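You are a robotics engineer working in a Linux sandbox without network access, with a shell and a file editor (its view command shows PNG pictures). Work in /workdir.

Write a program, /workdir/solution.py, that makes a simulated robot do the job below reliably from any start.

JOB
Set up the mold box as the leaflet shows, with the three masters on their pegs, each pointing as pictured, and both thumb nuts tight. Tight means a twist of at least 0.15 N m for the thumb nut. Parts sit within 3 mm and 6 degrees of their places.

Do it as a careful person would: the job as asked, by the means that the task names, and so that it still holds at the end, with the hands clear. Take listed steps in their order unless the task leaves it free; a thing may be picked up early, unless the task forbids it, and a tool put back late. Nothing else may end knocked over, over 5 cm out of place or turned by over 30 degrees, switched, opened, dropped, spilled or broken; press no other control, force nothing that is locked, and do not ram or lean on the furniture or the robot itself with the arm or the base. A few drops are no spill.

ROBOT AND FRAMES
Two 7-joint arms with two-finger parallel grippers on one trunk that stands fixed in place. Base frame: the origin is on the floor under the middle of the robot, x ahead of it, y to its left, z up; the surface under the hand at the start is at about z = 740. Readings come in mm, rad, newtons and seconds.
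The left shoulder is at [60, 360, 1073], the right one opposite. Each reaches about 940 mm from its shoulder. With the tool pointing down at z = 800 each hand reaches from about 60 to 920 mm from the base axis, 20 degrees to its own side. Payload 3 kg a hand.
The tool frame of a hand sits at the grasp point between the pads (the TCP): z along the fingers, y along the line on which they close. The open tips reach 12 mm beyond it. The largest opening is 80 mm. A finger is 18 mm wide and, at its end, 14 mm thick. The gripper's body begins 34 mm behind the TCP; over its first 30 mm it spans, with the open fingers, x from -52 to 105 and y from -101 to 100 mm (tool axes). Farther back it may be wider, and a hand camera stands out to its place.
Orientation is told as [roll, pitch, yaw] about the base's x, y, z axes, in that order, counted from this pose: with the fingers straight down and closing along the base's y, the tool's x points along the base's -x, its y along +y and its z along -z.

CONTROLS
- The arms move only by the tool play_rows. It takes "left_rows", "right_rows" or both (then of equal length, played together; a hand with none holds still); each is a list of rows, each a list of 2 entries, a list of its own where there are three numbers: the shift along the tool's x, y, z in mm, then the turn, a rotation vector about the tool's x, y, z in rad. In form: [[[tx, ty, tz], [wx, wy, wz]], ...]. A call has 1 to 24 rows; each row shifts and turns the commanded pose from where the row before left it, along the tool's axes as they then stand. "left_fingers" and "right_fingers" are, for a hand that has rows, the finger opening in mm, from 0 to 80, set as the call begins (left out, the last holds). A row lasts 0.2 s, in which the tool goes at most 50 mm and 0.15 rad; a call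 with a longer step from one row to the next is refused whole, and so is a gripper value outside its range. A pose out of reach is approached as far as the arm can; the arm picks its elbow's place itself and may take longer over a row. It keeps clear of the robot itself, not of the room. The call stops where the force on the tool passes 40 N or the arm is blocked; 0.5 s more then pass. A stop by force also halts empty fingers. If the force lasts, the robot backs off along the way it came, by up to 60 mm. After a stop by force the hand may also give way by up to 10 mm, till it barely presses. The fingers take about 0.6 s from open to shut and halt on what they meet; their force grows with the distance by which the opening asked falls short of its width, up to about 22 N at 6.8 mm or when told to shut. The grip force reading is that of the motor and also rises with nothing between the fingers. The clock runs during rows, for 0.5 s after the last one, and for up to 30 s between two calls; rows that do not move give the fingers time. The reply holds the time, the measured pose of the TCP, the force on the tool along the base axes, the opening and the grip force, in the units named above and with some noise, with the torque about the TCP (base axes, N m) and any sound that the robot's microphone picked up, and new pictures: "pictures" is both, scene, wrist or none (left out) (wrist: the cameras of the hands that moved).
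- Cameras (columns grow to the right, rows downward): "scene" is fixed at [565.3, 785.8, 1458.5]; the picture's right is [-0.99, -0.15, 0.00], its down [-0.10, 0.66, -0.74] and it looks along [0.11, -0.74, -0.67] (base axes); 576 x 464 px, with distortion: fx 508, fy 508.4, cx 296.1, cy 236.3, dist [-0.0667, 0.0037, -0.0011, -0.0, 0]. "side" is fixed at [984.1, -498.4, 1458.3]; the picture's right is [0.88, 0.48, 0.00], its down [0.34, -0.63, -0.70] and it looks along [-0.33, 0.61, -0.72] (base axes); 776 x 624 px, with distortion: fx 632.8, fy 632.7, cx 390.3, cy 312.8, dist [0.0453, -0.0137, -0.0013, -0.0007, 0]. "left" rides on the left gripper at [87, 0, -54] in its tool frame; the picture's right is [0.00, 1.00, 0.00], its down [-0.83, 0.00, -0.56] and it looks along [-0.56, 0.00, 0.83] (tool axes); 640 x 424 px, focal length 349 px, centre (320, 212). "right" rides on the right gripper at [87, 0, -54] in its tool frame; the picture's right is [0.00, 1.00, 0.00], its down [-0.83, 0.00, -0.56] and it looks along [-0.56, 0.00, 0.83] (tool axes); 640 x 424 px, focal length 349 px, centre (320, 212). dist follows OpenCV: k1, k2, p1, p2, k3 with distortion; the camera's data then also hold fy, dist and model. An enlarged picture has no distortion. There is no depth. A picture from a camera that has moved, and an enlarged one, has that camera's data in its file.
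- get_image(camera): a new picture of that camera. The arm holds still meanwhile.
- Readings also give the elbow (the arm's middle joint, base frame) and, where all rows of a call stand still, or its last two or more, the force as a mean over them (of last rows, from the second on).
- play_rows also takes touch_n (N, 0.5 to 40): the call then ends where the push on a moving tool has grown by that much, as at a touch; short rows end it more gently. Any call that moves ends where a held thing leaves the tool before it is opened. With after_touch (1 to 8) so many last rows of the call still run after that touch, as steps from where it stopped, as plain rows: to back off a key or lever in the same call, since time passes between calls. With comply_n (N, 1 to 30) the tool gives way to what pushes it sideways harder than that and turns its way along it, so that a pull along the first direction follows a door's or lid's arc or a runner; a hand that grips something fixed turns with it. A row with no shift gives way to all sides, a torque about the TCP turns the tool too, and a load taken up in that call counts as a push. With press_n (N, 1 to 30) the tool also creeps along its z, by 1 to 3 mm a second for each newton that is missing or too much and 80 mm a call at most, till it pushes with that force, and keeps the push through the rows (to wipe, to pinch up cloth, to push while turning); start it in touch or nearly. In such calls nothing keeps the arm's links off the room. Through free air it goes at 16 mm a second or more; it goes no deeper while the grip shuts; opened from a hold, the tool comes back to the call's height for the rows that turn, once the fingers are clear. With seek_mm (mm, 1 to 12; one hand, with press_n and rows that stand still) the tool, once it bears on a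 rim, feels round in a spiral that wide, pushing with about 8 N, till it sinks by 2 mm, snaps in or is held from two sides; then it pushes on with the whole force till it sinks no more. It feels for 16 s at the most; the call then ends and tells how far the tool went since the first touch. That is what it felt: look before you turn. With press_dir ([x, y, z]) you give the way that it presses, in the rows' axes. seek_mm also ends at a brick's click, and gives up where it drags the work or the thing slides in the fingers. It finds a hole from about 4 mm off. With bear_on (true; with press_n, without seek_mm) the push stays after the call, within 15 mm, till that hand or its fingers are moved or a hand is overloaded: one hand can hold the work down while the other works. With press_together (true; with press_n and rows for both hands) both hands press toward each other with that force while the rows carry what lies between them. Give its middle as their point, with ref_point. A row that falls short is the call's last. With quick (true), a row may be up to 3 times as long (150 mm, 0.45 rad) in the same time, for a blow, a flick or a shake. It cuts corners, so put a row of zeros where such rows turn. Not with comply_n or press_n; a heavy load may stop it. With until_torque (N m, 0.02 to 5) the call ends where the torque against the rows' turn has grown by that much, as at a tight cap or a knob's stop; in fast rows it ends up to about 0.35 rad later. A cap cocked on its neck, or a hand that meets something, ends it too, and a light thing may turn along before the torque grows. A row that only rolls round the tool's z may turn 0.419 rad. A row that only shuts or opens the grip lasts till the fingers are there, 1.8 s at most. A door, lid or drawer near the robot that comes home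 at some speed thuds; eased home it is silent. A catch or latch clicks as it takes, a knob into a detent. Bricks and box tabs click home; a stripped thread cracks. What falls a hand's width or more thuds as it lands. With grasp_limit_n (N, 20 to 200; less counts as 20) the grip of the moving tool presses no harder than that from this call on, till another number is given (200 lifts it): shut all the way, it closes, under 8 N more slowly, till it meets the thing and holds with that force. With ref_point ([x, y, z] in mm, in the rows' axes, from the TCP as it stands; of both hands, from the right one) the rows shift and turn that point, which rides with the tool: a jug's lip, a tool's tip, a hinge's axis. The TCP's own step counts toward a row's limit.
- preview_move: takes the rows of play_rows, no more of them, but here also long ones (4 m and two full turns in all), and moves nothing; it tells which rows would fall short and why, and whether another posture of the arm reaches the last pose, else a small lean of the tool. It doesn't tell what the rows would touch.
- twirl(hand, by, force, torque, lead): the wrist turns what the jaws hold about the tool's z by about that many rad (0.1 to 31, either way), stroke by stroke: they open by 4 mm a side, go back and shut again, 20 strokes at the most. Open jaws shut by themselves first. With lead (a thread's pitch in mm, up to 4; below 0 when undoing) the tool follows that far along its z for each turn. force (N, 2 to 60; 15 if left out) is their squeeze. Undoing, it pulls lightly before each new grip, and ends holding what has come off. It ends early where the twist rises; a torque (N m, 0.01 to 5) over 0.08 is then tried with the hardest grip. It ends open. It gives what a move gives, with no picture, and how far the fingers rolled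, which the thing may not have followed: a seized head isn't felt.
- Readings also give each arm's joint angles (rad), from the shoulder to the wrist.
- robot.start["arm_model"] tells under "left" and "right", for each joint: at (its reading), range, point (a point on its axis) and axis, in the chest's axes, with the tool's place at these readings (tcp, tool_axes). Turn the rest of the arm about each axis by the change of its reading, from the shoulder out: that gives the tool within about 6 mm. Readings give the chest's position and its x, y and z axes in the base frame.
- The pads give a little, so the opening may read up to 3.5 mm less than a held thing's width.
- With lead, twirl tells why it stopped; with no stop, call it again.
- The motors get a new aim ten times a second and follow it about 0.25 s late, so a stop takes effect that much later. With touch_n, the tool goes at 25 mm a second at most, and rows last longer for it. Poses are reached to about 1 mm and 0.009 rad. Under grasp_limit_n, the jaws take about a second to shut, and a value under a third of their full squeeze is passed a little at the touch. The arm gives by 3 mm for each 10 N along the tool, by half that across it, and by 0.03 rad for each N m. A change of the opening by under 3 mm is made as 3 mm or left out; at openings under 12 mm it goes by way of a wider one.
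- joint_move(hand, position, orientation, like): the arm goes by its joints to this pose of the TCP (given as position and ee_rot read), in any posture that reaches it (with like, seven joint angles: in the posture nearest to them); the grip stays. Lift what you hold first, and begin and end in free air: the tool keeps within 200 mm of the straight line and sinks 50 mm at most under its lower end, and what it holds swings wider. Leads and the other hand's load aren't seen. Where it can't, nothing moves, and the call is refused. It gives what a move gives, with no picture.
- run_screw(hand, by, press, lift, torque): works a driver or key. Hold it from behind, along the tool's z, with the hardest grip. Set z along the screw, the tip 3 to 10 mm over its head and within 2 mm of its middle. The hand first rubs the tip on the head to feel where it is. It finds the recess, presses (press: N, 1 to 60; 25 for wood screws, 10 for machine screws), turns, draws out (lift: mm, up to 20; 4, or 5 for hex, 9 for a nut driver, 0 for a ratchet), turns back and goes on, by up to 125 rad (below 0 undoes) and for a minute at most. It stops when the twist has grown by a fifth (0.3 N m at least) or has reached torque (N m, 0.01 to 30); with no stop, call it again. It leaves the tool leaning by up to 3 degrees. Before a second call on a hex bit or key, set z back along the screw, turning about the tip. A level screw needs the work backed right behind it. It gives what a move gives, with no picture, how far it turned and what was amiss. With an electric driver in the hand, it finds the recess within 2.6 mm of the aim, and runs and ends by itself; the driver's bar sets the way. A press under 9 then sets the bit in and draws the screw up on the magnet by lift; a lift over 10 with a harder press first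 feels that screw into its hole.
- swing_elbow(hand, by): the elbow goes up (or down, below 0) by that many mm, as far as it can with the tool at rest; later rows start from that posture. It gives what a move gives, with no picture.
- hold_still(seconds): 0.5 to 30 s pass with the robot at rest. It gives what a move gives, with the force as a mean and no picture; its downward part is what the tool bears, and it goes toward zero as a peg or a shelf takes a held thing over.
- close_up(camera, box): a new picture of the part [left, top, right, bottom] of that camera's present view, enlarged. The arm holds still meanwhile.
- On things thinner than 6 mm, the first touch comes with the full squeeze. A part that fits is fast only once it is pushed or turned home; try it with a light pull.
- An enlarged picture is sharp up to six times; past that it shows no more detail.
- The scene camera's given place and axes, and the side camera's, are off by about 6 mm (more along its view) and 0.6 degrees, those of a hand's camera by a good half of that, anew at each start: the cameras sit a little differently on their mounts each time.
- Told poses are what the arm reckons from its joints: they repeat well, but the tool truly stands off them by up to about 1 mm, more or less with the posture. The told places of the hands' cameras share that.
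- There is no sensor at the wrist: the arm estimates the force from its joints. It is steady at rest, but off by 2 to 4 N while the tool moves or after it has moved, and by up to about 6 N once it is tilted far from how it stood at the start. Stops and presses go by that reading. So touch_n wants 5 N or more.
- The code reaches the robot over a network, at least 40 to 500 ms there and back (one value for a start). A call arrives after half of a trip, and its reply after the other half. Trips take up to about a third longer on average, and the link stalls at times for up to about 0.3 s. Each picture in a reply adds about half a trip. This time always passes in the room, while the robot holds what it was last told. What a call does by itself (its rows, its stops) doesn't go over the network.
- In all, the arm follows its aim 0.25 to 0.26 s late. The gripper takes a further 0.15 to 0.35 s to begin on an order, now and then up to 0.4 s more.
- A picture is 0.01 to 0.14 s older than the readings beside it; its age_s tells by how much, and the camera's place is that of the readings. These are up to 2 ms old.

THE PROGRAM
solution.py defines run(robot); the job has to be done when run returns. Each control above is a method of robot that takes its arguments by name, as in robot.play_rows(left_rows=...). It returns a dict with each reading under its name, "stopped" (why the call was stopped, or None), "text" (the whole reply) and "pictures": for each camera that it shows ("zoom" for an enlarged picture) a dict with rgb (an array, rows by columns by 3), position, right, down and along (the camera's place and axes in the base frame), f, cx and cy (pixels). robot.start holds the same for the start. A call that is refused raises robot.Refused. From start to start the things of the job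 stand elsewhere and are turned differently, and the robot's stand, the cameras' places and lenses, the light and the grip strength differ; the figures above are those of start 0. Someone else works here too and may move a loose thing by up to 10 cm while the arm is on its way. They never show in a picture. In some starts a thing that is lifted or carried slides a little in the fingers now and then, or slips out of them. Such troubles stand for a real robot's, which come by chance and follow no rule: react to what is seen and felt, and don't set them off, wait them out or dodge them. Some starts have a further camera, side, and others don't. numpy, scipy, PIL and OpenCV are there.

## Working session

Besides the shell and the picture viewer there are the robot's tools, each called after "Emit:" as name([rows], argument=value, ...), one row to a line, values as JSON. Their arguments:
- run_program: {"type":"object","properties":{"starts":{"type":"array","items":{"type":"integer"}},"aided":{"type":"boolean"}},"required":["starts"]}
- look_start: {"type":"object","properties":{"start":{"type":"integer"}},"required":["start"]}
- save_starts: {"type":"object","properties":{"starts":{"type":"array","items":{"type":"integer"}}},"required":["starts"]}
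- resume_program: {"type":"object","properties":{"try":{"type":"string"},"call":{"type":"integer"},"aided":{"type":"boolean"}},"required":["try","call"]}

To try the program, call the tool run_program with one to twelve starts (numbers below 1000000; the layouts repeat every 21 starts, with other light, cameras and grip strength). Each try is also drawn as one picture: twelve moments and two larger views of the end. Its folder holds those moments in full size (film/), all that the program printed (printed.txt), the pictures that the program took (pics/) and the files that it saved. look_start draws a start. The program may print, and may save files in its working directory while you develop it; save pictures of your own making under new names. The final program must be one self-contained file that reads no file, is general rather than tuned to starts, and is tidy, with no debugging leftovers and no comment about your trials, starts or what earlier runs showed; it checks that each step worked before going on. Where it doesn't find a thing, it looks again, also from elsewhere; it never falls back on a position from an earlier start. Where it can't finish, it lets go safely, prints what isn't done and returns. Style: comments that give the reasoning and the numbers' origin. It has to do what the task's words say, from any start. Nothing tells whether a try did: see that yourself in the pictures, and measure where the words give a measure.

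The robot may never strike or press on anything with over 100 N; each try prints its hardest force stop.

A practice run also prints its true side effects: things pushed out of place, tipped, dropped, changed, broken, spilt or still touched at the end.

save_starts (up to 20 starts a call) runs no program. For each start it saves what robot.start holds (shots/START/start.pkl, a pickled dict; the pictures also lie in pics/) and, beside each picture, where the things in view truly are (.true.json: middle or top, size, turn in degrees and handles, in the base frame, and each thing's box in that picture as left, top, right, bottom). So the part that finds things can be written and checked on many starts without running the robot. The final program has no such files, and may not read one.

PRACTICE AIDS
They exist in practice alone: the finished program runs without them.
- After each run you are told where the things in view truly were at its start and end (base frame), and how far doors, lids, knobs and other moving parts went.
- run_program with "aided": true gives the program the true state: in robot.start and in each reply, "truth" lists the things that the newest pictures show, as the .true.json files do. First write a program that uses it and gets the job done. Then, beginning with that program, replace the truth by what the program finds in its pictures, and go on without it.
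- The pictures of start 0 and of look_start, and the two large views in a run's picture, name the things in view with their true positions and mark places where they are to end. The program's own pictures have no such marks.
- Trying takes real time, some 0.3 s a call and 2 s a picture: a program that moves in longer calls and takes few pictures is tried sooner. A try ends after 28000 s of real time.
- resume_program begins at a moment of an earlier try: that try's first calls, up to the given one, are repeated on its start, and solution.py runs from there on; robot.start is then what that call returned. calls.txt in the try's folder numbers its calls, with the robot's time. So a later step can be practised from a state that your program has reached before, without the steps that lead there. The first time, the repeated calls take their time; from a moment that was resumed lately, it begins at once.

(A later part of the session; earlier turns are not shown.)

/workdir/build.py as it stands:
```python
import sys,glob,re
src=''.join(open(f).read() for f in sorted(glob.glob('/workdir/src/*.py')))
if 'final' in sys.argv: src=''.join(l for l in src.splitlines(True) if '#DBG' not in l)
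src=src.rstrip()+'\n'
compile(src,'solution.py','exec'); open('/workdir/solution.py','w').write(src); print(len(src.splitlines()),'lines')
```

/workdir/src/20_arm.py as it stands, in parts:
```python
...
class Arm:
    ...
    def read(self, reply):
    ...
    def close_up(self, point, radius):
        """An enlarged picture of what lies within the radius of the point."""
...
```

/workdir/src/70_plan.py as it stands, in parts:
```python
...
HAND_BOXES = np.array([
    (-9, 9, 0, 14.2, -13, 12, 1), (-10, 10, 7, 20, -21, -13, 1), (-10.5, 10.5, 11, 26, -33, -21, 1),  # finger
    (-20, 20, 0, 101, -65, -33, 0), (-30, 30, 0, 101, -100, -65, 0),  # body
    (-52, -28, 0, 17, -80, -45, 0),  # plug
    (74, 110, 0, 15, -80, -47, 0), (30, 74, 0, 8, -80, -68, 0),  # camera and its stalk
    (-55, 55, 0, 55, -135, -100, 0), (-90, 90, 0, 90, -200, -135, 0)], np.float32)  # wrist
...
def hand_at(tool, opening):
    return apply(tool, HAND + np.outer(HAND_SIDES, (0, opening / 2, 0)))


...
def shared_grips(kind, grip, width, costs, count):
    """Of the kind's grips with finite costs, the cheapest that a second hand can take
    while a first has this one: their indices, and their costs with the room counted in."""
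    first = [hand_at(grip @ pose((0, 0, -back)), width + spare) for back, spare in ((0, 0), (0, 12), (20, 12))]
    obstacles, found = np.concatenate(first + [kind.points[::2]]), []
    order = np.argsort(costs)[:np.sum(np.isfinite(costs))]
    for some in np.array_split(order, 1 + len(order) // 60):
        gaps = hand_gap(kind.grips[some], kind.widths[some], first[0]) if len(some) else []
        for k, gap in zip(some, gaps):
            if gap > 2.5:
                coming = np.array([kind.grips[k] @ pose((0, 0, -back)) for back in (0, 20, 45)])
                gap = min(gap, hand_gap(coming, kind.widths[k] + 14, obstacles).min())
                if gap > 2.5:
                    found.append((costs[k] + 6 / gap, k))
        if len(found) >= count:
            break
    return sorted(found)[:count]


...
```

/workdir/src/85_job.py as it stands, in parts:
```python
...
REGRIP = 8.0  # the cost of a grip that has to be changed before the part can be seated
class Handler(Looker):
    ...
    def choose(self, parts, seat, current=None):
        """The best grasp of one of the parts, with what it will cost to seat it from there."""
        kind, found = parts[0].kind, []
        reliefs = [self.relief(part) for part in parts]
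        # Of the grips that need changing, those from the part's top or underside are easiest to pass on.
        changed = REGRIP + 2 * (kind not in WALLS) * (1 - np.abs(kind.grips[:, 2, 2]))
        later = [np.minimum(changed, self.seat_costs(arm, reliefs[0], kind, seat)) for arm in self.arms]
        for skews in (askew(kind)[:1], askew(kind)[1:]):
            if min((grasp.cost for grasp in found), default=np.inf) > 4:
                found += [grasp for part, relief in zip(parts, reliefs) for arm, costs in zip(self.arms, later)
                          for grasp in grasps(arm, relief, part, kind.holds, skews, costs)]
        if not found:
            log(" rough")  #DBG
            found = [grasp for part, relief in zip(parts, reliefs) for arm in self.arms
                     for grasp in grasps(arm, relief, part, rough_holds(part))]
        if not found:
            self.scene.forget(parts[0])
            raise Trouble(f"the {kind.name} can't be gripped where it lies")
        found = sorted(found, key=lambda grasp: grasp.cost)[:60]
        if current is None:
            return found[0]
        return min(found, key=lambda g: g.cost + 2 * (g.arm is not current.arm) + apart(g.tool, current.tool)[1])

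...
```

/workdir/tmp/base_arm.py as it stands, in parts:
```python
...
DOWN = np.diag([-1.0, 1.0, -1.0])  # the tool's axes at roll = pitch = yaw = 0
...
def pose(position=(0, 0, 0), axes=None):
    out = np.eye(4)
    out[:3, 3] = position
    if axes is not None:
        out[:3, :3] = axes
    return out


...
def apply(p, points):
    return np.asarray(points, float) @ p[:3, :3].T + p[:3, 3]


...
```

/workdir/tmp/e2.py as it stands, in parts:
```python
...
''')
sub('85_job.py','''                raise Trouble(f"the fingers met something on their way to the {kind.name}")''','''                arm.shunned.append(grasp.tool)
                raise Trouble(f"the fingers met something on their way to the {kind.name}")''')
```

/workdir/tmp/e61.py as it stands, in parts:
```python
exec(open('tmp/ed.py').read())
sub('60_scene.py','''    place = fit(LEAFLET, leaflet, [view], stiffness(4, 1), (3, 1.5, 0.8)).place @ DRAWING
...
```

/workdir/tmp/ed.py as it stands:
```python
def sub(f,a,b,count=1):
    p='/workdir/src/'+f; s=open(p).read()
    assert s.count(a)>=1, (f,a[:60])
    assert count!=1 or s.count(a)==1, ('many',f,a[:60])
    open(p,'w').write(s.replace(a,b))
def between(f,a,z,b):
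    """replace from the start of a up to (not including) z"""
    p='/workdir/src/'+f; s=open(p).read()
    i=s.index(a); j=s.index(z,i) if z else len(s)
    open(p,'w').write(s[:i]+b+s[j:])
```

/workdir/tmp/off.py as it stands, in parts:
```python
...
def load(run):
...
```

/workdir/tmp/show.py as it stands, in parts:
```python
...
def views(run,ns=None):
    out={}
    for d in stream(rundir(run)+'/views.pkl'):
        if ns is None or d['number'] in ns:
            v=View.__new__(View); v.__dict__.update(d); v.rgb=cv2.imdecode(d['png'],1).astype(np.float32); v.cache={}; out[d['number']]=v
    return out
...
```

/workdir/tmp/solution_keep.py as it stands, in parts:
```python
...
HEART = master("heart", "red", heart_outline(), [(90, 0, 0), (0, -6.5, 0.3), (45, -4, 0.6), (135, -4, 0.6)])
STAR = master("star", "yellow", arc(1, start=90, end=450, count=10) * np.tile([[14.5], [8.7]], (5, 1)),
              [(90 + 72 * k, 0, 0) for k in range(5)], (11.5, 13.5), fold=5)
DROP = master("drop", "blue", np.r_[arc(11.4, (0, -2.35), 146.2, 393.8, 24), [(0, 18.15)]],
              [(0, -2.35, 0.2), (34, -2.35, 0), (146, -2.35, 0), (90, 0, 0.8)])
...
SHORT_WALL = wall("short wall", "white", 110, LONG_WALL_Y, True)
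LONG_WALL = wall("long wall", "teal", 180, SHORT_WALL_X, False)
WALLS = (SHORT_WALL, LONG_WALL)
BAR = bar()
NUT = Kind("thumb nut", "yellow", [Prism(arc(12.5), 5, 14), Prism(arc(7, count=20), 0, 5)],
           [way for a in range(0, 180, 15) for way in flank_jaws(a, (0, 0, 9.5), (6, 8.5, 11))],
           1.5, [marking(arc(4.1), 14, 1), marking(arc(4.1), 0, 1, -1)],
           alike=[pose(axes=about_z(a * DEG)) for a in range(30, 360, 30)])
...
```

```bash
cd /workdir && cat > solution.py <<'E'
import numpy as np
def run(robot):
    def show(t, r): print(t, r['clock'], r['right_position'], r['right_ee_rot'], r['right_force'], r['right_gripper_width'], r['left_position'], r['left_force'], r['left_gripper_width'], r.get('stopped'))
    show('start', robot.start)
    robot.get_image(camera='right'); robot.get_image(camera='left')
    robot.close_up(camera='scene', box=[220,120,420,280])
    r=robot.play_rows(right_rows=[[[0,0,0],[0,0,0]]]*4, right_fingers=0); show('shut', r)
    robot.get_image(camera='right'); robot.get_image(camera='left')
E
```

```text
(no output)
```

Emit:
resume_program(try="016_start19", call=384)

```text
start 19: the program ran to its end; ended at 616 s after 6 calls; force stops 0; side effects: mould nut is still touched; picture: runs/020_start19/film.png
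truly, at the start (base frame, mm): mold base middle [618.0, 199.0, 779.0], turned -171.0 degrees; heart master middle [525.0, -102.0, 748.0], turned 124.0 degrees; star master middle [532.0, 314.0, 748.0], turned -10.0 degrees; drop master middle [526.0, 7.0, 748.0], turned 139.0 degrees; short wall middle [624.0, 440.0, 769.0], turned -90.0 degrees; long wall middle [678.0, 440.0, 769.0], turned -90.0 degrees; clamp bar middle [701.0, -161.0, 751.0], turned 51.0 degrees; short wall middle [732.0, 440.0, 769.0], turned -90.0 degrees; long wall middle [786.0, 440.0, 769.0], turned -90.0 degrees; clamp bar middle [793.0, 201.0, 747.0], turned -78.0 degrees; thumb nut middle [772.0, 110.0, 747.0], turned 79.0 degrees; thumb nut middle [719.0, 34.0, 755.0], turned 42.0 degrees
truly, at the end (base frame, mm): mold base middle [616.0, 200.0, 779.0], turned -171.0 degrees; heart master middle [650.0, 205.0, 764.0], turned -171.0 degrees; star master middle [616.0, 199.0, 764.0], turned -171.0 degrees; drop master middle [583.0, 192.0, 764.0], turned -170.0 degrees; short wall middle [671.0, 209.0, 772.0], turned -81.0 degrees; long wall middle [622.0, 164.0, 772.0], turned 9.0 degrees; clamp bar middle [543.0, 188.0, 799.0], turned 99.0 degrees; short wall middle [561.0, 191.0, 772.0], turned -81.0 degrees; long wall middle [610.0, 235.0, 772.0], turned -171.0 degrees; clamp bar middle [691.0, 211.0, 799.0], turned -80.0 degrees; thumb nut middle [562.0, 10.0, 928.0], turned -21.0 degrees; thumb nut middle [690.0, 212.0, 813.0], turned 27.0 degrees
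start 612.9 [560.2, -11.9, 936.5] [0.937, -0.065, 0.075] [-1.5, -7.9, 4.6] 38.8 [558.5, 13.5, 932.2] [3.6, 7.4, -1.8] 22.4 None
shut 615.6 [560.7, -14.0, 937.3] [0.941, -0.07, 0.07] [-2.5, -9.8, 8.2] 0.0 [560.0, 16.0, 931.8] [4.4, 11.8, -6.0] 22.4 None
```

```bash
cd /workdir && ls runs/020_start19/pics | tail -8; python - <<'E'
import cv2,glob,numpy as np
f=sorted(glob.glob('/workdir/runs/020_start19/pics/*.png'))[-5:]
ims=[cv2.resize(cv2.imread(x),(640,424)) for x in f if 'zoom' not in x][-4:]
cv2.imwrite('/workdir/tmp/m1.png',np.vstack([np.hstack(ims[:2]),np.hstack(ims[2:])]))
E
```

```text
431_left.json
431_left.png
432_zoom.json
432_zoom.png
434_right.json
434_right.png
435_left.json
435_left.png
```

View /workdir/tmp/m1.png

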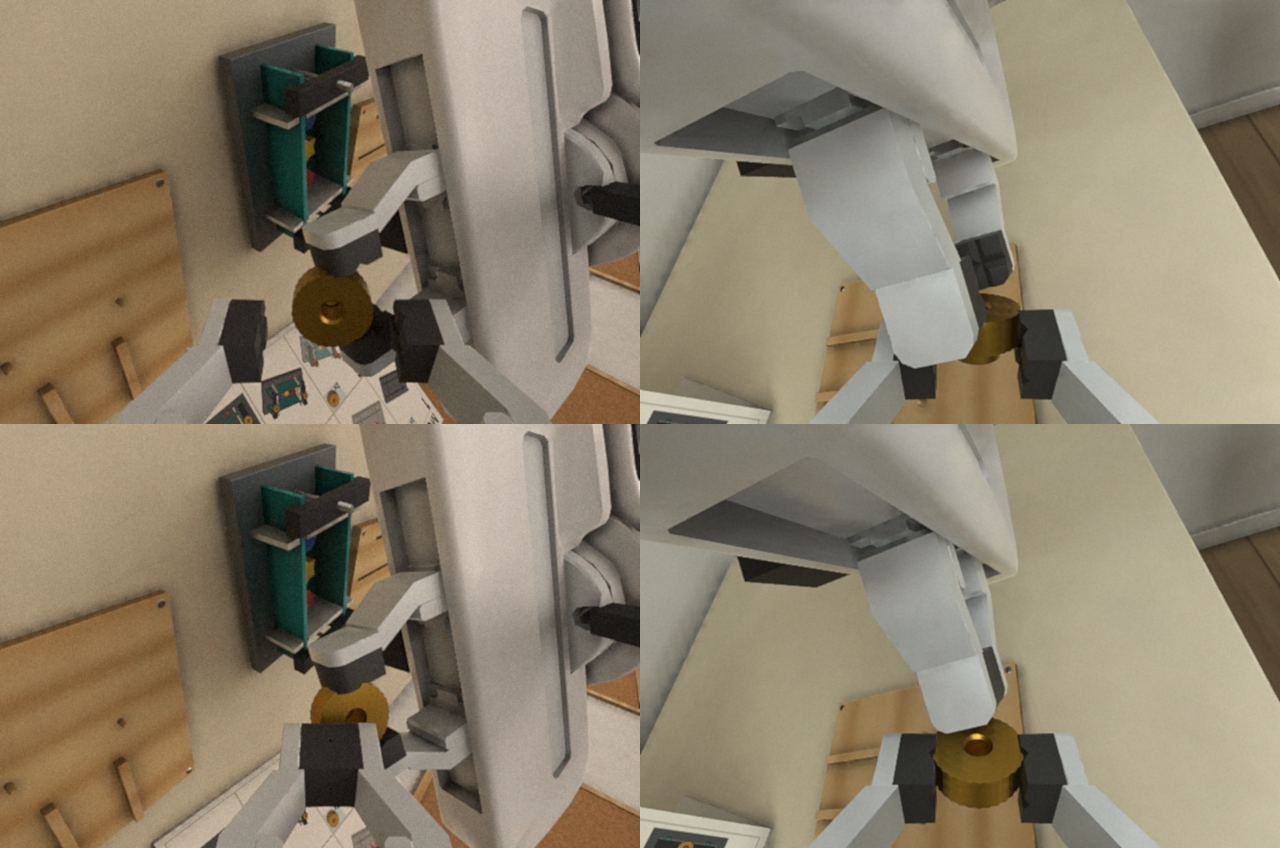

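```bash
cd /workdir && export OMP_NUM_THREADS=1 OPENBLAS_NUM_THREADS=1 && python build.py && grep -n "def hand_gap" -A16 src/70_plan.py && cat > tmp/t42.py <<'E'
__name__='x'
exec(open('/workdir/tmp/show.py').read())
import json
def tool(n,h):
    d=json.load(open(f'/workdir/runs/020_start19/pics/{n}_{h}.json')); return d
V=views('016_start19',[90,91])
L=V[90].tool.copy(); L[:3,3]=(558.5,13.5,932.2)
R=pose((560.2,-11.9,936.5),Rotation.from_euler('xyz',(0.937,-0.065,0.075)).as_matrix()@DOWN)
def dense(op):
    P=[];I=[]
    for k,(x0,x1,y0,y1,z0,z1,f) in enumerate(HAND_BOXES):
        g=np.mgrid[x0:x1:12j,y0:y1:14j,z0:z1:10j].reshape(3,-1).T+(0,f*op/2,0)
        for s in (1,-1): P.append(g*(1,s,1)); I+= [k]*len(g)
    return np.concatenate(P),np.array(I)
from scipy.spatial import cKDTree
a,ia=dense(22.4); b,ib=dense(38.8)
d,j=cKDTree(apply(L,a)).query(apply(R,b)); seen=set()
for k in np.argsort(d)[:6000]:
    key=(ib[k],ia[j[k]])
    if key not in seen and d[k]<22: seen.add(key); print('taker box',ib[k],b[k].round(),'giver box',ia[j[k]],a[j[k]].round(),'%.1f'%d[k])
E
python tmp/t42.py
```

```text
2490 lines
35:def hand_gap(tools, openings, points):
36-    """For each tool pose, how near its hand comes to any of the points."""
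37-    tools = np.reshape(tools, (-1, 4, 4)).astype(np.float32)
38-    x, y, z = np.moveaxis((points.astype(np.float32) - tools[:, None, :3, 3]) @ tools[:, :3, :3], -1, 0)
39-    gaps = []
40-    for x0, x1, y0, y1, z0, z1, finger in HAND_BOXES:
41-        out = np.abs(y) - finger * np.reshape(openings, (-1, 1)).astype(np.float32) / 2
42-        gaps.append(np.max([x0 - x, x - x1, y0 - out, out - y1, z0 - z, z - z1], 0).min(1))
43-    return np.min(gaps, 0)
44-
45-
46-class Relief:
47-    """The height of whatever stands at each square millimetre of the work area."""
48-
49-    def __init__(self, things):
50-        self.heights = np.full((AREA_HIGH - AREA_LOW).astype(int), TABLE_Z, np.float32)
51-        slabs = []
taker box 0 [-9. 19. 12.] giver box 0 [  9. -13.   1.] 0.9
taker box 0 [-9. 33. 12.] giver box 1 [ 10. -18. -13.] 5.6
taker box 3 [ 20. 101. -33.] giver box 6 [ 94. -15. -47.] 7.9
```

```bash
cd /workdir && export OMP_NUM_THREADS=1 OPENBLAS_NUM_THREADS=1 && cat > tmp/e62.py <<'E'
exec(open('tmp/ed.py').read())
sub('70_plan.py','''    first = [hand_at(grip @ pose((0, 0, -back)), width + spare) for back, spare in ((0, 0), (0, 12), (20, 12))]
''','''    # The first hand's fronts, swept back so that they also fill its fingers: as it holds, and as it lets go.
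    first = [np.concatenate([hand_at(grip @ pose((0, 0, -back)), width + spare) for back in range(0, 21, 5)])
             for spare in (0, 12)]
''')
sub('85_job.py','''        # Of the grips that need changing, those from the part's top or underside are easiest to pass on.
        changed = REGRIP + 2 * (kind not in WALLS) * (1 - np.abs(kind.grips[:, 2, 2]))
''','''        # Of the grips that need changing, one from the part's top sets it down upright,
        # and one from its underside is the easiest to pass on.
        upward = kind.grips[:, 2, 2]
        changed = REGRIP + (kind not in WALLS) * (2 - 2 * np.abs(upward) + 1.5 * (upward > 0))
''')
E
python tmp/e62.py && python build.py && cat > tmp/t43.py <<'E'
__name__='x'
exec(open('/workdir/tmp/show.py').read())
import time
for kind in (NUT,HEART,STAR,DROP,BAR,SHORT_WALL,LONG_WALL):
    costs=np.where(kind.grips[:,2,2]<-0.7,0,np.inf)+kind.costs
    rng=np.random.default_rng(0); res=[]; t=time.time()
    under=np.where(kind.grips[:,2,2]>0.3)[0] if kind not in WALLS else np.where(np.abs(kind.grips[:,2,2])<0.1)[0]
    for k in rng.choice(under,min(12,len(under)),replace=False):
        f=shared_grips(kind,kind.grips[k],kind.widths[k]-(1.4 if kind is NUT else 0),costs,12)
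        res.append('%.2f:%d'%(kind.grips[k][2,2],len(f)))
    print(kind.name,len(kind.grips),sorted(res),'%.1fs'%((time.time()-t)/12))
E
python tmp/t43.py
```

```text
2494 lines
thumb nut 2880 ['0.31:0', '0.31:6', '0.41:0', '0.50:0', '0.50:6', '0.67:6', '0.74:10', '0.87:12', '0.95:12', '0.95:12', '0.98:12', '0.99:12'] 0.3s
heart 960 ['0.41:0', '0.50:12', '0.59:10', '0.59:4', '0.67:4', '0.87:12', '0.87:12', '0.95:12', '0.95:12', '0.98:12', '0.98:12', '0.99:12'] 0.1s
star 900 ['0.31:0', '0.41:0', '0.41:4', '0.50:0', '0.59:0', '0.59:0', '0.67:2', '0.81:12', '0.81:12', '0.95:12', '0.95:12', '0.99:6'] 0.2s
drop 960 ['0.41:0', '0.50:0', '0.59:0', '0.59:0', '0.67:0', '0.87:12', '0.87:4', '0.95:12', '0.95:8', '0.98:12', '0.98:12', '0.99:12'] 0.1s
clamp bar 1788 ['0.31:12', '0.41:12', '0.41:12', '0.50:12', '0.59:12', '0.59:12', '0.67:12', '0.81:12', '0.81:12', '0.95:12', '0.95:12', '0.99:12'] 0.1s
short wall 1730 ['0.00:0', '0.00:0', '0.00:0', '0.00:0', '0.00:12', '0.00:12', '0.00:12', '0.00:12', '0.00:12', '0.00:12', '0.00:12', '0.00:12'] 0.1s
long wall 1938 ['0.00:0', '0.00:0', '0.00:0', '0.00:0', '0.00:12', '0.00:12', '0.00:12', '0.00:12', '0.00:12', '0.00:12', '0.00:12', '0.00:12'] 0.1s
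```

```bash
cd /workdir && ls runs/019_start9 runs/019_start9/film | head -40; cat tmp/sum.py
```

```text
runs/019_start9:
calls.txt
film
film.png
log.txt
notes.pkl
pics
printed.txt
solution.py
views.pkl

runs/019_start9/film:
00_0s.png
01_17s.png
02_36s.png
03_63s.png
04_82s.png
05_100s.png
06_121s.png
07_146s.png
08_178s.png
09_197s.png
10_231s.png
11_244s.png
"""sum.py RUNPREFIX [pattern]: the noteworthy lines of each log"""
import sys,glob,re
pat=sys.argv[2] if len(sys.argv)>2 else 'SHORT|TROUBLE|CRASH|GAVE|SCORE|hand over|put back| rough|Error'
for d in sorted(glob.glob(f'/workdir/runs/{sys.argv[1]}*'),key=lambda d:int(d.split('start')[-1])):
    try: L=open(d+'/log.txt').read().splitlines()
    except OSError: print(d,'no log'); continue
    s=int(d.split('start')[-1]); c=lambda w:sum(w in l for l in L)
    print(f"== {s} (L{s%21}) {L[-1].split(']')[0][1:]}s aside {c(' aside ')} seek {c(' sought ')} strokes {c(' stroke ')} tight {c(' TIGHT ')} wider {c('base wider')} unwind {c(' unwind ')} {'DONE' if c('] DONE') else 'NOT DONE'}")
    step=''
    for l in L:
        if ' STEP ' in l: step=l.split('STEP ')[1].split(' (')[0]
        if re.search(pat,l) and 'SCORE ok 11' not in l: print('   ',step[:6],l[:190])
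```

Emit:
run_program(starts=[100,101,102,103,104,105,106,107])

```text
start 100: the program ran to its end; ended at 1048 s after 574 calls; force stops 0; side effects: none; picture: runs/021_start100/film.png
truly, at the start (base frame, mm): mold base middle [590.0, 180.0, 779.0], turned -13.0 degrees; heart master middle [767.0, 57.0, 756.0], turned -116.0 degrees; star master middle [871.0, -51.0, 748.0], turned 48.0 degrees; drop master middle [818.0, 0.0, 753.0], turned 179.0 degrees; short wall middle [624.0, 440.0, 769.0], turned -90.0 degrees; long wall middle [678.0, 440.0, 769.0], turned -90.0 degrees; clamp bar middle [563.0, -4.0, 747.0], turned 95.0 degrees; short wall middle [732.0, 440.0, 769.0], turned -90.0 degrees; long wall middle [786.0, 440.0, 769.0], turned -90.0 degrees; clamp bar middle [677.0, -143.0, 751.0], turned 47.0 degrees; thumb nut middle [705.0, -24.0, 755.0], turned 73.0 degrees; thumb nut middle [766.0, 108.0, 747.0], turned -156.0 degrees
truly, at the end (base frame, mm): mold base middle [589.0, 179.0, 779.0], turned -14.0 degrees; heart master middle [556.0, 188.0, 764.0], turned -14.0 degrees; star master middle [589.0, 181.0, 764.0], turned -14.0 degrees; drop master middle [623.0, 174.0, 764.0], turned -14.0 degrees; short wall middle [643.0, 166.0, 772.0], turned -104.0 degrees; long wall middle [598.0, 214.0, 772.0], turned -14.0 degrees; clamp bar middle [661.0, 161.0, 799.0], turned 76.0 degrees; short wall middle [535.0, 193.0, 772.0], turned -104.0 degrees; long wall middle [581.0, 144.0, 772.0], turned -14.0 degrees; clamp bar middle [516.0, 197.0, 799.0], turned 76.0 degrees; thumb nut middle [516.0, 197.0, 813.0], turned 56.0 degrees; thumb nut middle [662.0, 162.0, 813.0], turned -82.0 degrees
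Trying again: the thumb nut slipped out of the fingers
The mold box is set up and both thumb nuts are tight.

start 101: the program ran to its end; ended at 879 s after 527 calls; force stops 0; side effects: none; picture: runs/021_start101/film.png
truly, at the start (base frame, mm): mold base middle [747.0, 86.0, 779.0], turned 167.0 degrees; heart master middle [524.0, -3.0, 748.0], turned -15.0 degrees; star master middle [627.0, -202.0, 756.0], turned -40.0 degrees; drop master middle [552.0, -226.0, 748.0], turned -48.0 degrees; short wall middle [624.0, 340.0, 769.0], turned -90.0 degrees; long wall middle [678.0, 340.0, 769.0], turned -90.0 degrees; clamp bar middle [796.0, -57.0, 752.0], turned -26.0 degrees; short wall middle [732.0, 340.0, 769.0], turned -90.0 degrees; long wall middle [786.0, 340.0, 769.0], turned -90.0 degrees; clamp bar middle [691.0, -150.0, 758.0], turned -90.0 degrees; thumb nut middle [695.0, -273.0, 747.0], turned -156.0 degrees; thumb nut middle [635.0, -122.0, 755.0], turned -65.0 degrees
truly, at the end (base frame, mm): mold base middle [712.0, 96.0, 779.0], turned 169.0 degrees; heart master middle [745.0, 88.0, 764.0], turned 169.0 degrees; star master middle [712.0, 94.0, 764.0], turned 169.0 degrees; drop master middle [678.0, 100.0, 764.0], turned 170.0 degrees; short wall middle [767.0, 85.0, 772.0], turned -102.0 degrees; long wall middle [719.0, 131.0, 772.0], turned -11.0 degrees; clamp bar middle [786.0, 80.0, 799.0], turned -102.0 degrees; short wall middle [657.0, 107.0, 772.0], turned -102.0 degrees; long wall middle [705.0, 60.0, 772.0], turned -11.0 degrees; clamp bar middle [639.0, 110.0, 799.0], turned -101.0 degrees; thumb nut middle [638.0, 111.0, 813.0], turned -94.0 degrees; thumb nut middle [785.0, 81.0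, 813.0], turned -102.0 degrees
The mold box is set up and both thumb nuts are tight.

start 102: the program ran to its end; ended at 909 s after 538 calls; force stops 0; side effects: none; picture: runs/021_start102/film.png
truly, at the start (base frame, mm): mold base middle [738.0, 11.0, 779.0], turned 116.0 degrees; heart master middle [714.0, -190.0, 756.0], turned 96.0 degrees; star master middle [501.0, -164.0, 748.0], turned 10.0 degrees; drop master middle [744.0, -316.0, 756.0], turned -113.0 degrees; short wall middle [624.0, 240.0, 769.0], turned -90.0 degrees; long wall middle [678.0, 240.0, 769.0], turned -90.0 degrees; clamp bar middle [528.0, -243.0, 747.0], turned -2.0 degrees; short wall middle [732.0, 240.0, 769.0], turned -90.0 degrees; long wall middle [786.0, 240.0, 769.0], turned -90.0 degrees; clamp bar middle [530.0, -61.0, 747.0], turned 48.0 degrees; thumb nut middle [620.0, -406.0, 747.0], turned 116.0 degrees; thumb nut middle [855.0, -266.0, 747.0], turned 19.0 degrees
truly, at the end (base frame, mm): mold base middle [718.0, -5.0, 779.0], turned 106.0 degrees; heart master middle [726.0, -37.0, 764.0], turned 107.0 degrees; star master middle [716.0, -5.0, 764.0], turned 107.0 degrees; drop master middle [705.0, 27.0, 764.0], turned 106.0 degrees; short wall middle [734.0, -58.0, 772.0], turned 16.0 degrees; long wall middle [752.0, 6.0, 772.0], turned -74.0 degrees; clamp bar middle [697.0, 68.0, 799.0], turned 16.0 degrees; short wall middle [702.0, 49.0, 772.0], turned 16.0 degrees; long wall middle [683.0, -14.0, 772.0], turned -74.0 degrees; clamp bar middle [739.0, -76.0, 799.0], turned 17.0 degrees; thumb nut middle [739.0, -77.0, 813.0], turned -100.0 degrees; thumb nut middle [697.0, 67.0, 813.0], turned -92.0 degrees
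The mold box is set up and both thumb nuts are tight.

start 103: the program ran to its end; ended at 865 s after 486 calls; force stops 1, the hardest at 40 N; side effects: none; picture: runs/021_start103/film.png
truly, at the start (base frame, mm): mold base middle [618.0, 199.0, 779.0], turned -171.0 degrees; heart master middle [525.0, -102.0, 748.0], turned 124.0 degrees; star master middle [532.0, 314.0, 748.0], turned -10.0 degrees; drop master middle [526.0, 7.0, 748.0], turned 139.0 degrees; short wall middle [624.0, 440.0, 769.0], turned -90.0 degrees; long wall middle [678.0, 440.0, 769.0], turned -90.0 degrees; clamp bar middle [701.0, -161.0, 751.0], turned 51.0 degrees; short wall middle [732.0, 440.0, 769.0], turned -90.0 degrees; long wall middle [786.0, 440.0, 769.0], turned -90.0 degrees; clamp bar middle [793.0, 201.0, 747.0], turned -78.0 degrees; thumb nut middle [772.0, 110.0, 747.0], turned 79.0 degrees; thumb nut middle [719.0, 34.0, 755.0], turned 42.0 degrees
truly, at the end (base frame, mm): mold base middle [617.0, 197.0, 779.0], turned -171.0 degrees; heart master middle [651.0, 202.0, 764.0], turned -171.0 degrees; star master middle [617.0, 196.0, 764.0], turned -171.0 degrees; drop master middle [584.0, 189.0, 764.0], turned -172.0 degrees; short wall middle [673.0, 206.0, 772.0], turned -81.0 degrees; long wall middle [623.0, 162.0, 772.0], turned 9.0 degrees; clamp bar middle [544.0, 187.0, 799.0], turned 99.0 degrees; short wall middle [562.0, 189.0, 772.0], turned -81.0 degrees; long wall middle [612.0, 233.0, 772.0], turned -171.0 degrees; clamp bar middle [692.0, 209.0, 799.0], turned -81.0 degrees; thumb nut middle [543.0, 186.0, 813.0], turned 143.0 degrees; thumb nut middle [691.0, 209.0, 813.0], turned 33.0 degrees
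The mold box is set up and both thumb nuts are tight.

start 104: the program ran to its end; ended at 888 s after 526 calls; force stops 0; side effects: none; picture: runs/021_start104/film.png
truly, at the start (base frame, mm): mold base middle [692.0, 104.0, 779.0], turned -107.0 degrees; heart master middle [484.0, -88.0, 748.0], turned -170.0 degrees; star master middle [833.0, 149.0, 748.0], turned -169.0 degrees; drop master middle [840.0, 27.0, 748.0], turned 158.0 degrees; short wall middle [624.0, 340.0, 769.0], turned -90.0 degrees; long wall middle [678.0, 340.0, 769.0], turned -90.0 degrees; clamp bar middle [593.0, -194.0, 751.0], turned 68.0 degrees; short wall middle [732.0, 340.0, 769.0], turned -90.0 degrees; long wall middle [786.0, 340.0, 769.0], turned -90.0 degrees; clamp bar middle [685.0, -110.0, 758.0], turned -106.0 degrees; thumb nut middle [754.0, -124.0, 755.0], turned 50.0 degrees; thumb nut middle [509.0, 137.0, 747.0], turned -122.0 degrees
truly, at the end (base frame, mm): mold base middle [691.0, 102.0, 779.0], turned -108.0 degrees; heart master middle [702.0, 134.0, 764.0], turned -107.0 degrees; star master middle [693.0, 101.0, 764.0], turned -107.0 degrees; drop master middle [684.0, 69.0, 764.0], turned -107.0 degrees; short wall middle [708.0, 155.0, 772.0], turned -17.0 degrees; long wall middle [726.0, 91.0, 772.0], turned -108.0 degrees; clamp bar middle [714.0, 173.0, 799.0], turned 163.0 degrees; short wall middle [674.0, 48.0, 772.0], turned -17.0 degrees; long wall middle [657.0, 112.0, 772.0], turned -108.0 degrees; clamp bar middle [668.0, 31.0, 799.0], turned 164.0 degrees; thumb nut middle [669.0, 30.0, 813.0], turned 59.0 degrees; thumb nut middle [714.0, 173.0, 813.0], turned -132.0 degrees
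Trying again: the star is not where it was
Trying again: the clamp bar is not where it was
The mold box is set up and both thumb nuts are tight.

start 105: the program ran to its end; ended at 1271 s after 657 calls; force stops 0; side effects: none; picture: runs/021_start105/film.png
truly, at the start (base frame, mm): mold base middle [761.0, 103.0, 779.0], turned -96.0 degrees; heart master middle [795.0, -42.0, 756.0], turned -73.0 degrees; star master middle [646.0, 175.0, 748.0], turned 4.0 degrees; drop master middle [587.0, 175.0, 748.0], turned 78.0 degrees; short wall middle [674.0, 340.0, 769.0], turned -90.0 degrees; long wall middle [728.0, 340.0, 769.0], turned -90.0 degrees; clamp bar middle [760.0, -148.0, 758.0], turned -51.0 degrees; short wall middle [782.0, 340.0, 769.0], turned -90.0 degrees; long wall middle [836.0, 340.0, 769.0], turned -90.0 degrees; clamp bar middle [643.0, -103.0, 751.0], turned -137.0 degrees; thumb nut middle [838.0, -208.0, 755.0], turned -38.0 degrees; thumb nut middle [879.0, 81.0, 747.0], turned 65.0 degrees
truly, at the end (base frame, mm): mold base middle [759.0, 101.0, 779.0], turned -96.0 degrees; heart master middle [763.0, 134.0, 764.0], turned -96.0 degrees; star master middle [761.0, 101.0, 764.0], turned -94.0 degrees; drop master middle [759.0, 67.0, 764.0], turned -96.0 degrees; short wall middle [765.0, 156.0, 772.0], turned -6.0 degrees; long wall middle [795.0, 97.0, 772.0], turned -96.0 degrees; clamp bar middle [751.0, 27.0, 799.0], turned -7.0 degrees; short wall middle [753.0, 45.0, 772.0], turned -6.0 degrees; long wall middle [724.0, 104.0, 772.0], turned -96.0 degrees; clamp bar middle [767.0, 176.0, 799.0], turned -6.0 degrees; thumb nut middle [768.0, 175.0, 813.0], turned -158.0 degrees; thumb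 nut middle [751.0, 26.0, 813.0], turned 48.0 degrees
Trying again: the fingers met something on their way to the thumb nut
Trying again: the fingers met something on their way to the thumb nut
Trying again: the fingers met something on their way to the thumb nut
Trying again: the fingers met something on their way to the thumb nut
Trying again: the fingers met something on their way to the thumb nut
The mold box is set up and both thumb nuts are tight.

start 106: the program ran to its end; ended at 847 s after 488 calls; force stops 0; side effects: none; picture: runs/021_start106/film.png
truly, at the start (base frame, mm): mold base middle [608.0, 104.0, 779.0], turned 142.0 degrees; heart master middle [479.0, -87.0, 748.0], turned 144.0 degrees; star master middle [812.0, 20.0, 748.0], turned 123.0 degrees; drop master middle [771.0, -261.0, 748.0], turned -61.0 degrees; short wall middle [624.0, 340.0, 769.0], turned -90.0 degrees; long wall middle [678.0, 340.0, 769.0], turned -90.0 degrees; clamp bar middle [752.0, -164.0, 759.0], turned 38.0 degrees; short wall middle [732.0, 340.0, 769.0], turned -90.0 degrees; long wall middle [786.0, 340.0, 769.0], turned -90.0 degrees; clamp bar middle [603.0, -238.0, 750.0], turned -67.0 degrees; thumb nut middle [660.0, -127.0, 755.0], turned -124.0 degrees; thumb nut middle [605.0, -74.0, 755.0], turned -70.0 degrees
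truly, at the end (base frame, mm): mold base middle [604.0, 103.0, 779.0], turned 142.0 degrees; heart master middle [631.0, 82.0, 764.0], turned 142.0 degrees; star master middle [603.0, 101.0, 764.0], turned 143.0 degrees; drop master middle [576.0, 121.0, 764.0], turned 143.0 degrees; short wall middle [648.0, 69.0, 772.0], turned -127.0 degrees; long wall middle [625.0, 132.0, 772.0], turned -38.0 degrees; clamp bar middle [664.0, 57.0, 799.0], turned 53.0 degrees; short wall middle [560.0, 137.0, 772.0], turned -127.0 degrees; long wall middle [582.0, 74.0, 772.0], turned -38.0 degrees; clamp bar middle [544.0, 148.0, 799.0], turned 53.0 degrees; thumb nut middle [544.0, 148.0, 813.0], turned -57.0 degrees; thumb nut middle [663.0, 57.0, 813.0], turned -48.0 degrees
Looking again: the leaflet's drawing is not clear
The mold box is set up and both thumb nuts are tight.

start 107: the program ran to its end; ended at 838 s after 369 calls; force stops 0; side effects: none; picture: runs/021_start107/film.png
truly, at the start (base frame, mm): mold base middle [742.0, 201.0, 779.0], turned 104.0 degrees; heart master middle [889.0, -55.0, 748.0], turned -6.0 degrees; star master middle [563.0, 251.0, 748.0], turned 146.0 degrees; drop master middle [590.0, 94.0, 748.0], turned 50.0 degrees; short wall middle [674.0, 440.0, 769.0], turned -90.0 degrees; long wall middle [728.0, 440.0, 769.0], turned -90.0 degrees; clamp bar middle [714.0, -144.0, 747.0], turned -14.0 degrees; short wall middle [782.0, 440.0, 769.0], turned -90.0 degrees; long wall middle [836.0, 440.0, 769.0], turned -90.0 degrees; clamp bar middle [900.0, 195.0, 747.0], turned 90.0 degrees; thumb nut middle [528.0, -14.0, 747.0], turned -54.0 degrees; thumb nut middle [724.0, -28.0, 755.0], turned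 -163.0 degrees
truly, at the end (base frame, mm): mold base middle [740.0, 198.0, 779.0], turned 103.0 degrees; heart master middle [748.0, 165.0, 764.0], turned 104.0 degrees; star master middle [739.0, 198.0, 764.0], turned 103.0 degrees; drop master middle [730.0, 231.0, 764.0], turned 103.0 degrees; short wall middle [753.0, 143.0, 772.0], turned -167.0 degrees; long wall middle [775.0, 206.0, 772.0], turned -77.0 degrees; clamp bar middle [756.0, 125.0, 799.0], turned -167.0 degrees; short wall middle [727.0, 253.0, 772.0], turned -167.0 degrees; long wall middle [705.0, 190.0, 772.0], turned -77.0 degrees; clamp bar middle [900.0, 195.0, 747.0], turned 90.0 degrees; thumb nut middle [528.0, -14.0, 747.0], turned -54.0 degrees; thumb nut middle [724.0, -28.0, 755.0], turned -163.0 degrees
Looking again: the leaflet's drawing is not clear
Looking again: the leaflet's drawing is not clear
Trying again: the short wall slipped out of the fingers
Trying again: the clamp bar can't be gripped where it lies
Trying again: the clamp bar can't be gripped where it lies
Trying again: the clamp bar can't be gripped where it lies
Trying again: the clamp bar can't be gripped where it lies
Trying again: the clamp bar can't be gripped where it lies
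Trying again: the clamp bar can't be gripped where it lies
Trying again: the clamp bar can't be gripped where it lies
Trying again: the clamp bar can't be gripped where it lies
Trying again: the clamp bar can't be gripped where it lies
Trying again: the clamp bar can't be gripped where it lies
Not done, as the clamp bar can't be gripped where it lies. Still to fit: clamp bar, thumb nut, thumb nut.
```

```bash
cd /workdir && export OMP_NUM_THREADS=1 OPENBLAS_NUM_THREADS=1 && python tmp/sum.py 021 'SHORT|CRASH|GAVE|hand over|put back| rough|Error|refused|doesn|limit' | cut -c1-170 | uniq | head -40; grep -n -E "STEP|grasp clamp|patch clamp|locate clamp" runs/021_start107/log.txt | tail -22 | cut -c1-150 | head -16; grep -E "grasp clamp" runs/008_start2/log.txt | cut -c1-150; sed -n 46,170p src/70_plan.py
```

```text
== 100 (L16) 1044s aside 2 seek 1 strokes 18 tight 2 wider 0 unwind 3 DONE
== 101 (L17) 874s aside 1 seek 2 strokes 18 tight 2 wider 0 unwind 2 DONE
== 102 (L18) 905s aside 2 seek 2 strokes 18 tight 2 wider 0 unwind 3 DONE
== 103 (L19) 860s aside 0 seek 3 strokes 18 tight 2 wider 0 unwind 1 DONE
    heart [161]    < left the left tool went since the first touch: [-1.1, 1.3, -1.6] | stops so far: 1, the hardest at 40 N | stopped in row 3 (left hand): the force on 
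    heart [163]   it doesn't go in
== 104 (L20) 884s aside 1 seek 2 strokes 18 tight 2 wider 0 unwind 1 DONE
== 105 (L0) 1266s aside 4 seek 2 strokes 17 tight 2 wider 0 unwind 1 DONE
    clamp  [535]   it doesn't go in
== 106 (L1) 845s aside 0 seek 2 strokes 18 tight 2 wider 0 unwind 3 DONE
== 107 (L2) 814s aside 2 seek 1 strokes 0 tight 0 wider 0 unwind 2 NOT DONE
    clamp  [583]  rough
    clamp  [599]  rough
    clamp  [626]  rough
    clamp  [652]  rough
    clamp  [681]  rough
    clamp  [708]  rough
    clamp  [735]  rough
    clamp  [763]  rough
    clamp  [787]  rough
    clamp  [814]  rough
    clamp  [814] GAVE UP the clamp bar can't be gripped where it lies
352:[787]   patch clamp bar [706. 326. 752.] 0.06 0.64 ('(707.8 279.0 785.3 | -21.6 111.4 -36.4)', np.float32(0.22081004))
353:[787]   patch clamp bar [719. 139. 752.] 0.27 0.38 ('(726.2 193.3 797.2 | 87.5 65.3 69.8)', np.float32(0.399945))
354:[787]   patch clamp bar [718. 195. 752.] 0.26 0.50 ('(728.1 196.6 791.4 | -48.9 79.3 -58.5)', np.float32(0.37964603))
355:[787]   patch clamp bar [755. 185. 752.] 0.23 0.40 ('(738.2 193.4 789.9 | -47.1 74.5 -80.2)', np.float32(0.36827743))
356:[787]   patch clamp bar [759. 262. 752.] 0.12 0.31 ('(738.3 248.1 759.7 | -0.2 -31.7 -109.6)', np.float32(0.43106633))
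357:[787]   patch clamp bar [795. 121. 752.] 0.00 0.00 
358:[787]   patch clamp bar [801. 161. 752.] 0.23 0.29 ('(804.8 154.6 774.2 | -81.2 -124.7 -6.3)', np.float32(0.4265712))
359:[787]   patch clamp bar [896. 195. 752.] 1.00 0.76 ('(899.4 194.9 744.6 | 0.0 -0.0 -89.9)', np.float32(0.93802613))
360:[787]   patch clamp bar [720. 199. 781.] 0.26 0.50 ('(728.1 196.6 791.4 | -48.9 79.3 -58.5)', np.float32(0.37964603))
361:[787]   patch clamp bar [781. 101. 764.] 0.00 0.00 
367:[814]   patch clamp bar [709. 258. 752.] 0.27 0.34 ('(715.7 238.9 780.3 | 43.9 -43.2 -74.7)', np.float32(0.36898923))
368:[814]   patch clamp bar [706. 326. 752.] 0.14 0.40 ('(697.3 261.8 771.3 | -16.8 -46.8 40.8)', np.float32(0.29339573))
369:[814]   patch clamp bar [719. 138. 752.] 0.23 0.43 ('(730.5 191.2 792.4 | 16.5 -1.5 86.3)', np.float32(0.2906968))
370:[814]   patch clamp bar [718. 193. 752.] 0.34 0.26 ('(727.3 200.4 796.8 | -71.5 98.9 -43.0)', np.float32(0.41954297))
371:[814]   patch clamp bar [759. 262. 752.] 0.05 0.37 ('(750.0 247.4 766.5 | 107.8 97.1 9.7)', np.float32(0.35991988))
372:[814]   patch clamp bar [796. 121. 752.] 0.00 0.00 
[386]  grasp clamp bar right cost 5.6 grip (30.5 -0.0 16.5 | 0.0 12.0 -0.0) open 33
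[423]  grasp clamp bar left cost 15.0 grip (-20.0 0.0 15.1 | -46.6 0.0 173.9) open 53
[472]  grasp clamp bar left cost 1.0 grip (0.0 0.0 13.8 | 0.0 0.0 -0.0) open 40
class Relief:
    """The height of whatever stands at each square millimetre of the work area."""

    def __init__(self, things):
        self.heights = np.full((AREA_HIGH - AREA_LOW).astype(int), TABLE_Z, np.float32)
        slabs = []
        for shape, place in things:
            if shape is LEAFLET:
                slabs += [apply(place, at_height(rectangle(-211, 211, v, 200), 5 + (v + 4) * 1.73))
                          for v in range(-2, 150, 4)]
            elif not isinstance(shape, Kind):
                slabs += [apply(place, prism.corners) for prism in shape.prisms]
        layers = [(slab[:, 2].max(), slab) for slab in slabs]
        for shape, place in things:
            if isinstance(shape, Kind):
                # A part may lie aslant, so it is drawn as contours 2 mm apart.
                points = apply(place, shape.points)
                layers += [(z, points[points[:, 2] > z - 2.1])
                           for z in np.arange(points[:, 2].max(), points[:, 2].min(), -2)]
        for z, points in sorted(layers, key=lambda layer: layer[0]):
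            fill(self.heights, (points[:, :2] - AREA_LOW)[:, ::-1], float(z))
        self.widened = {}

    def under(self, points, margin):
        """The greatest height within `margin` mm of each point."""
        if margin not in self.widened:
            disc = cv2.getStructuringElement(cv2.MORPH_ELLIPSE, (2 * margin + 1,) * 2)
            self.widened[margin] = cv2.dilate(self.heights, disc)
        cells = np.clip(points[..., :2] - AREA_LOW + 0.5, 0, AREA_HIGH - AREA_LOW - 1).astype(int)
        return self.widened[margin][cells[..., 0], cells[..., 1]]

    def headroom(self, tools, openings, margin, load=None):
        """For each tool pose, how far hand and load could sink before they touch."""
        tools = np.reshape(tools, (-1, 4, 4)).astype(np.float32)
        points, sides = HAND, HAND_SIDES
        if load is not None:
            points, sides = np.r_[points, load], np.r_[sides, np.zeros(len(load))]
        spread = np.reshape(openings, (-1, 1, 1)) / 2 * sides[:, None] * tools[:, None, :3, 1]
        points = points @ tools[:, :3, :3].transpose(0, 2, 1) + tools[:, None, :3, 3] + spread
        return np.min(points[..., 2] - self.under(points, margin), 1)


def at_rest(kind, result, views, relief, others):
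    """The fit made to agree with what the part lies on.

    Nearly level over one flat top, it lies flat on that. Else it has at least to touch
    something, and a pose that floats or is sunk in loses support.
    """
    place = result.place
    axis = np.argmax(np.abs(place[2, :3]))
    up = place[:3, axis] * np.sign(place[2, axis])
    if apply(place, kind.corners)[:, 2].min() < TABLE_Z - 10:
        return Fit(place)
    if kind in WALLS and axis == 2:
        return result  # upright, it is in a slot
    middle = apply(place, kind.middle)
    flat = pose(middle, swing(up, (0, 0, 1))) @ shifted(place, -middle)
    points = apply(flat, kind.points)
    ground = relief.under(points, 0)
    if up[2] > math.cos(14 * DEG) and np.ptp(ground) < 1 and (axis == 2 or kind in WALLS + (BAR,)):
        flat = raised(flat, ground.max() - points[:, 2].min())
        level = carried_over(stiffness((3, 3, 0.3), (0.05, 0.05, 8)), pose(axes=flat[:3, :3]))
        return fit(kind, flat, views, level, (2, 1), others)
    points = apply(place, kind.points)
    sunk = np.percentile(relief.under(points, 0) - points[:, 2], 90)
    afloat = np.min(points[:, 2] - relief.under(points, 2))
    return Fit(raised(place, np.clip(sunk, 0, 2)),
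               result.support - 0.04 * np.clip(max(sunk, afloat) - 1.5, 0, 5), result.detail, result.count)


def reach_cost(arm, tools):
    """Infinite out of reach. It rises near full stretch and the wrist's stops, across the
    body, and round the poses at which this arm has failed before."""
    stretch, twist, bend = arm.posture(tools)
    twist = np.minimum(twist - arm.twist_range[0], arm.twist_range[1] - twist)
    across = np.maximum(0, -arm.side * tools[..., 1, 3] - 50)
    cost = (np.maximum(0, 35 - stretch) / 25 + np.maximum(0, 0.7 - twist) * 2
            + np.maximum(0, 0.05 - bend) * 6 + across / 150)
    for failed in arm.shunned:
        alike = np.sum(tools[..., :3, :3] * failed[:3, :3], (-2, -1)) > 1 + 2 * math.cos(20 * DEG)
        cost = cost + 3 * (alike & (np.linalg.norm(tools[..., :2, 3] - failed[:2, 3], axis=-1) < 35))
    return np.where((stretch > 8) & (twist > 0.1) & (bend > -0.25), cost, np.inf)


def pose_cost(arm, relief, tools, widths, spares):
    """The cost of having the hand at each pose round a part, and the opening to use.

    The fingers get the first of the `spares` (mm beyond the part's width) that has room.
    """
    cost = reach_cost(arm, tools) + np.where(tools[:, 2, 2] < -0.6, 0, np.inf)
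    best, openings = np.full(len(tools), np.inf), np.zeros(len(tools))
    some = np.flatnonzero(np.isfinite(cost))
    some = some[relief.headroom(tools[some], widths[some], 1) > -0.5] if len(some) else some
    for k, spare in enumerate(spares if len(some) else ()):
        # Under 12 mm the gripper would go by way of a wider opening.
        opening = np.clip(widths[some] + spare, 13, 80)
        tight, easy = (relief.headroom(tools[some], opening, margin) for margin in (1, 4))
        # The arm yields 3 mm to 10 N, so half a millimetre too deep is only a light touch.
        here = cost[some] + 0.4 * k + np.select([easy > 2.5, easy > 0.9, tight > 0.9, tight > -0.5],
                                                [0, 0.4, 1.5, 3], np.inf)
        openings[some] = np.where(here < best[some], opening, openings[some])
        best[some] = np.minimum(best[some], here)
    return best, openings


def seating_cost(arm, relief, kind, grips, widths, targets):
    """For each grip: the least cost of setting the part at a target, which one, and the opening."""
    # A nut is started by turning it about the tool's axis, so that has to be the nut's.
    apt = (grips[:, 2, 2] < -math.cos(4 * DEG)) | (kind is not NUT)
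    costs, openings = np.full((2, len(targets), len(grips)), np.inf)
    for k, target in enumerate(targets if apt.any() else ()):
        costs[k, apt], openings[k, apt] = pose_cost(arm, relief, target @ grips[apt], widths[apt], (12, 7))
        if kind is NUT:  # the wrist needs room for that half turn
            costs[k, apt] += np.maximum(0, arm.twist_range[0] + 3.5 - arm.posture(target @ grips[apt])[1])
    which, every = np.argmin(costs, 0), np.arange(len(grips))
    return costs[which, every], which, openings[which, every]


def askew(kind):
    """Turns away from a true grip, with their cost, that bring a far part within reach.

    The closing pads draw the part into line: a bar swings round on the table, and
    a wall tips in its slot, which allows it about 6 degrees.
    """
    rolls = (0, -5, 5, -10, 10) if kind in WALLS else (0, -7, 7, -15, 15)
```

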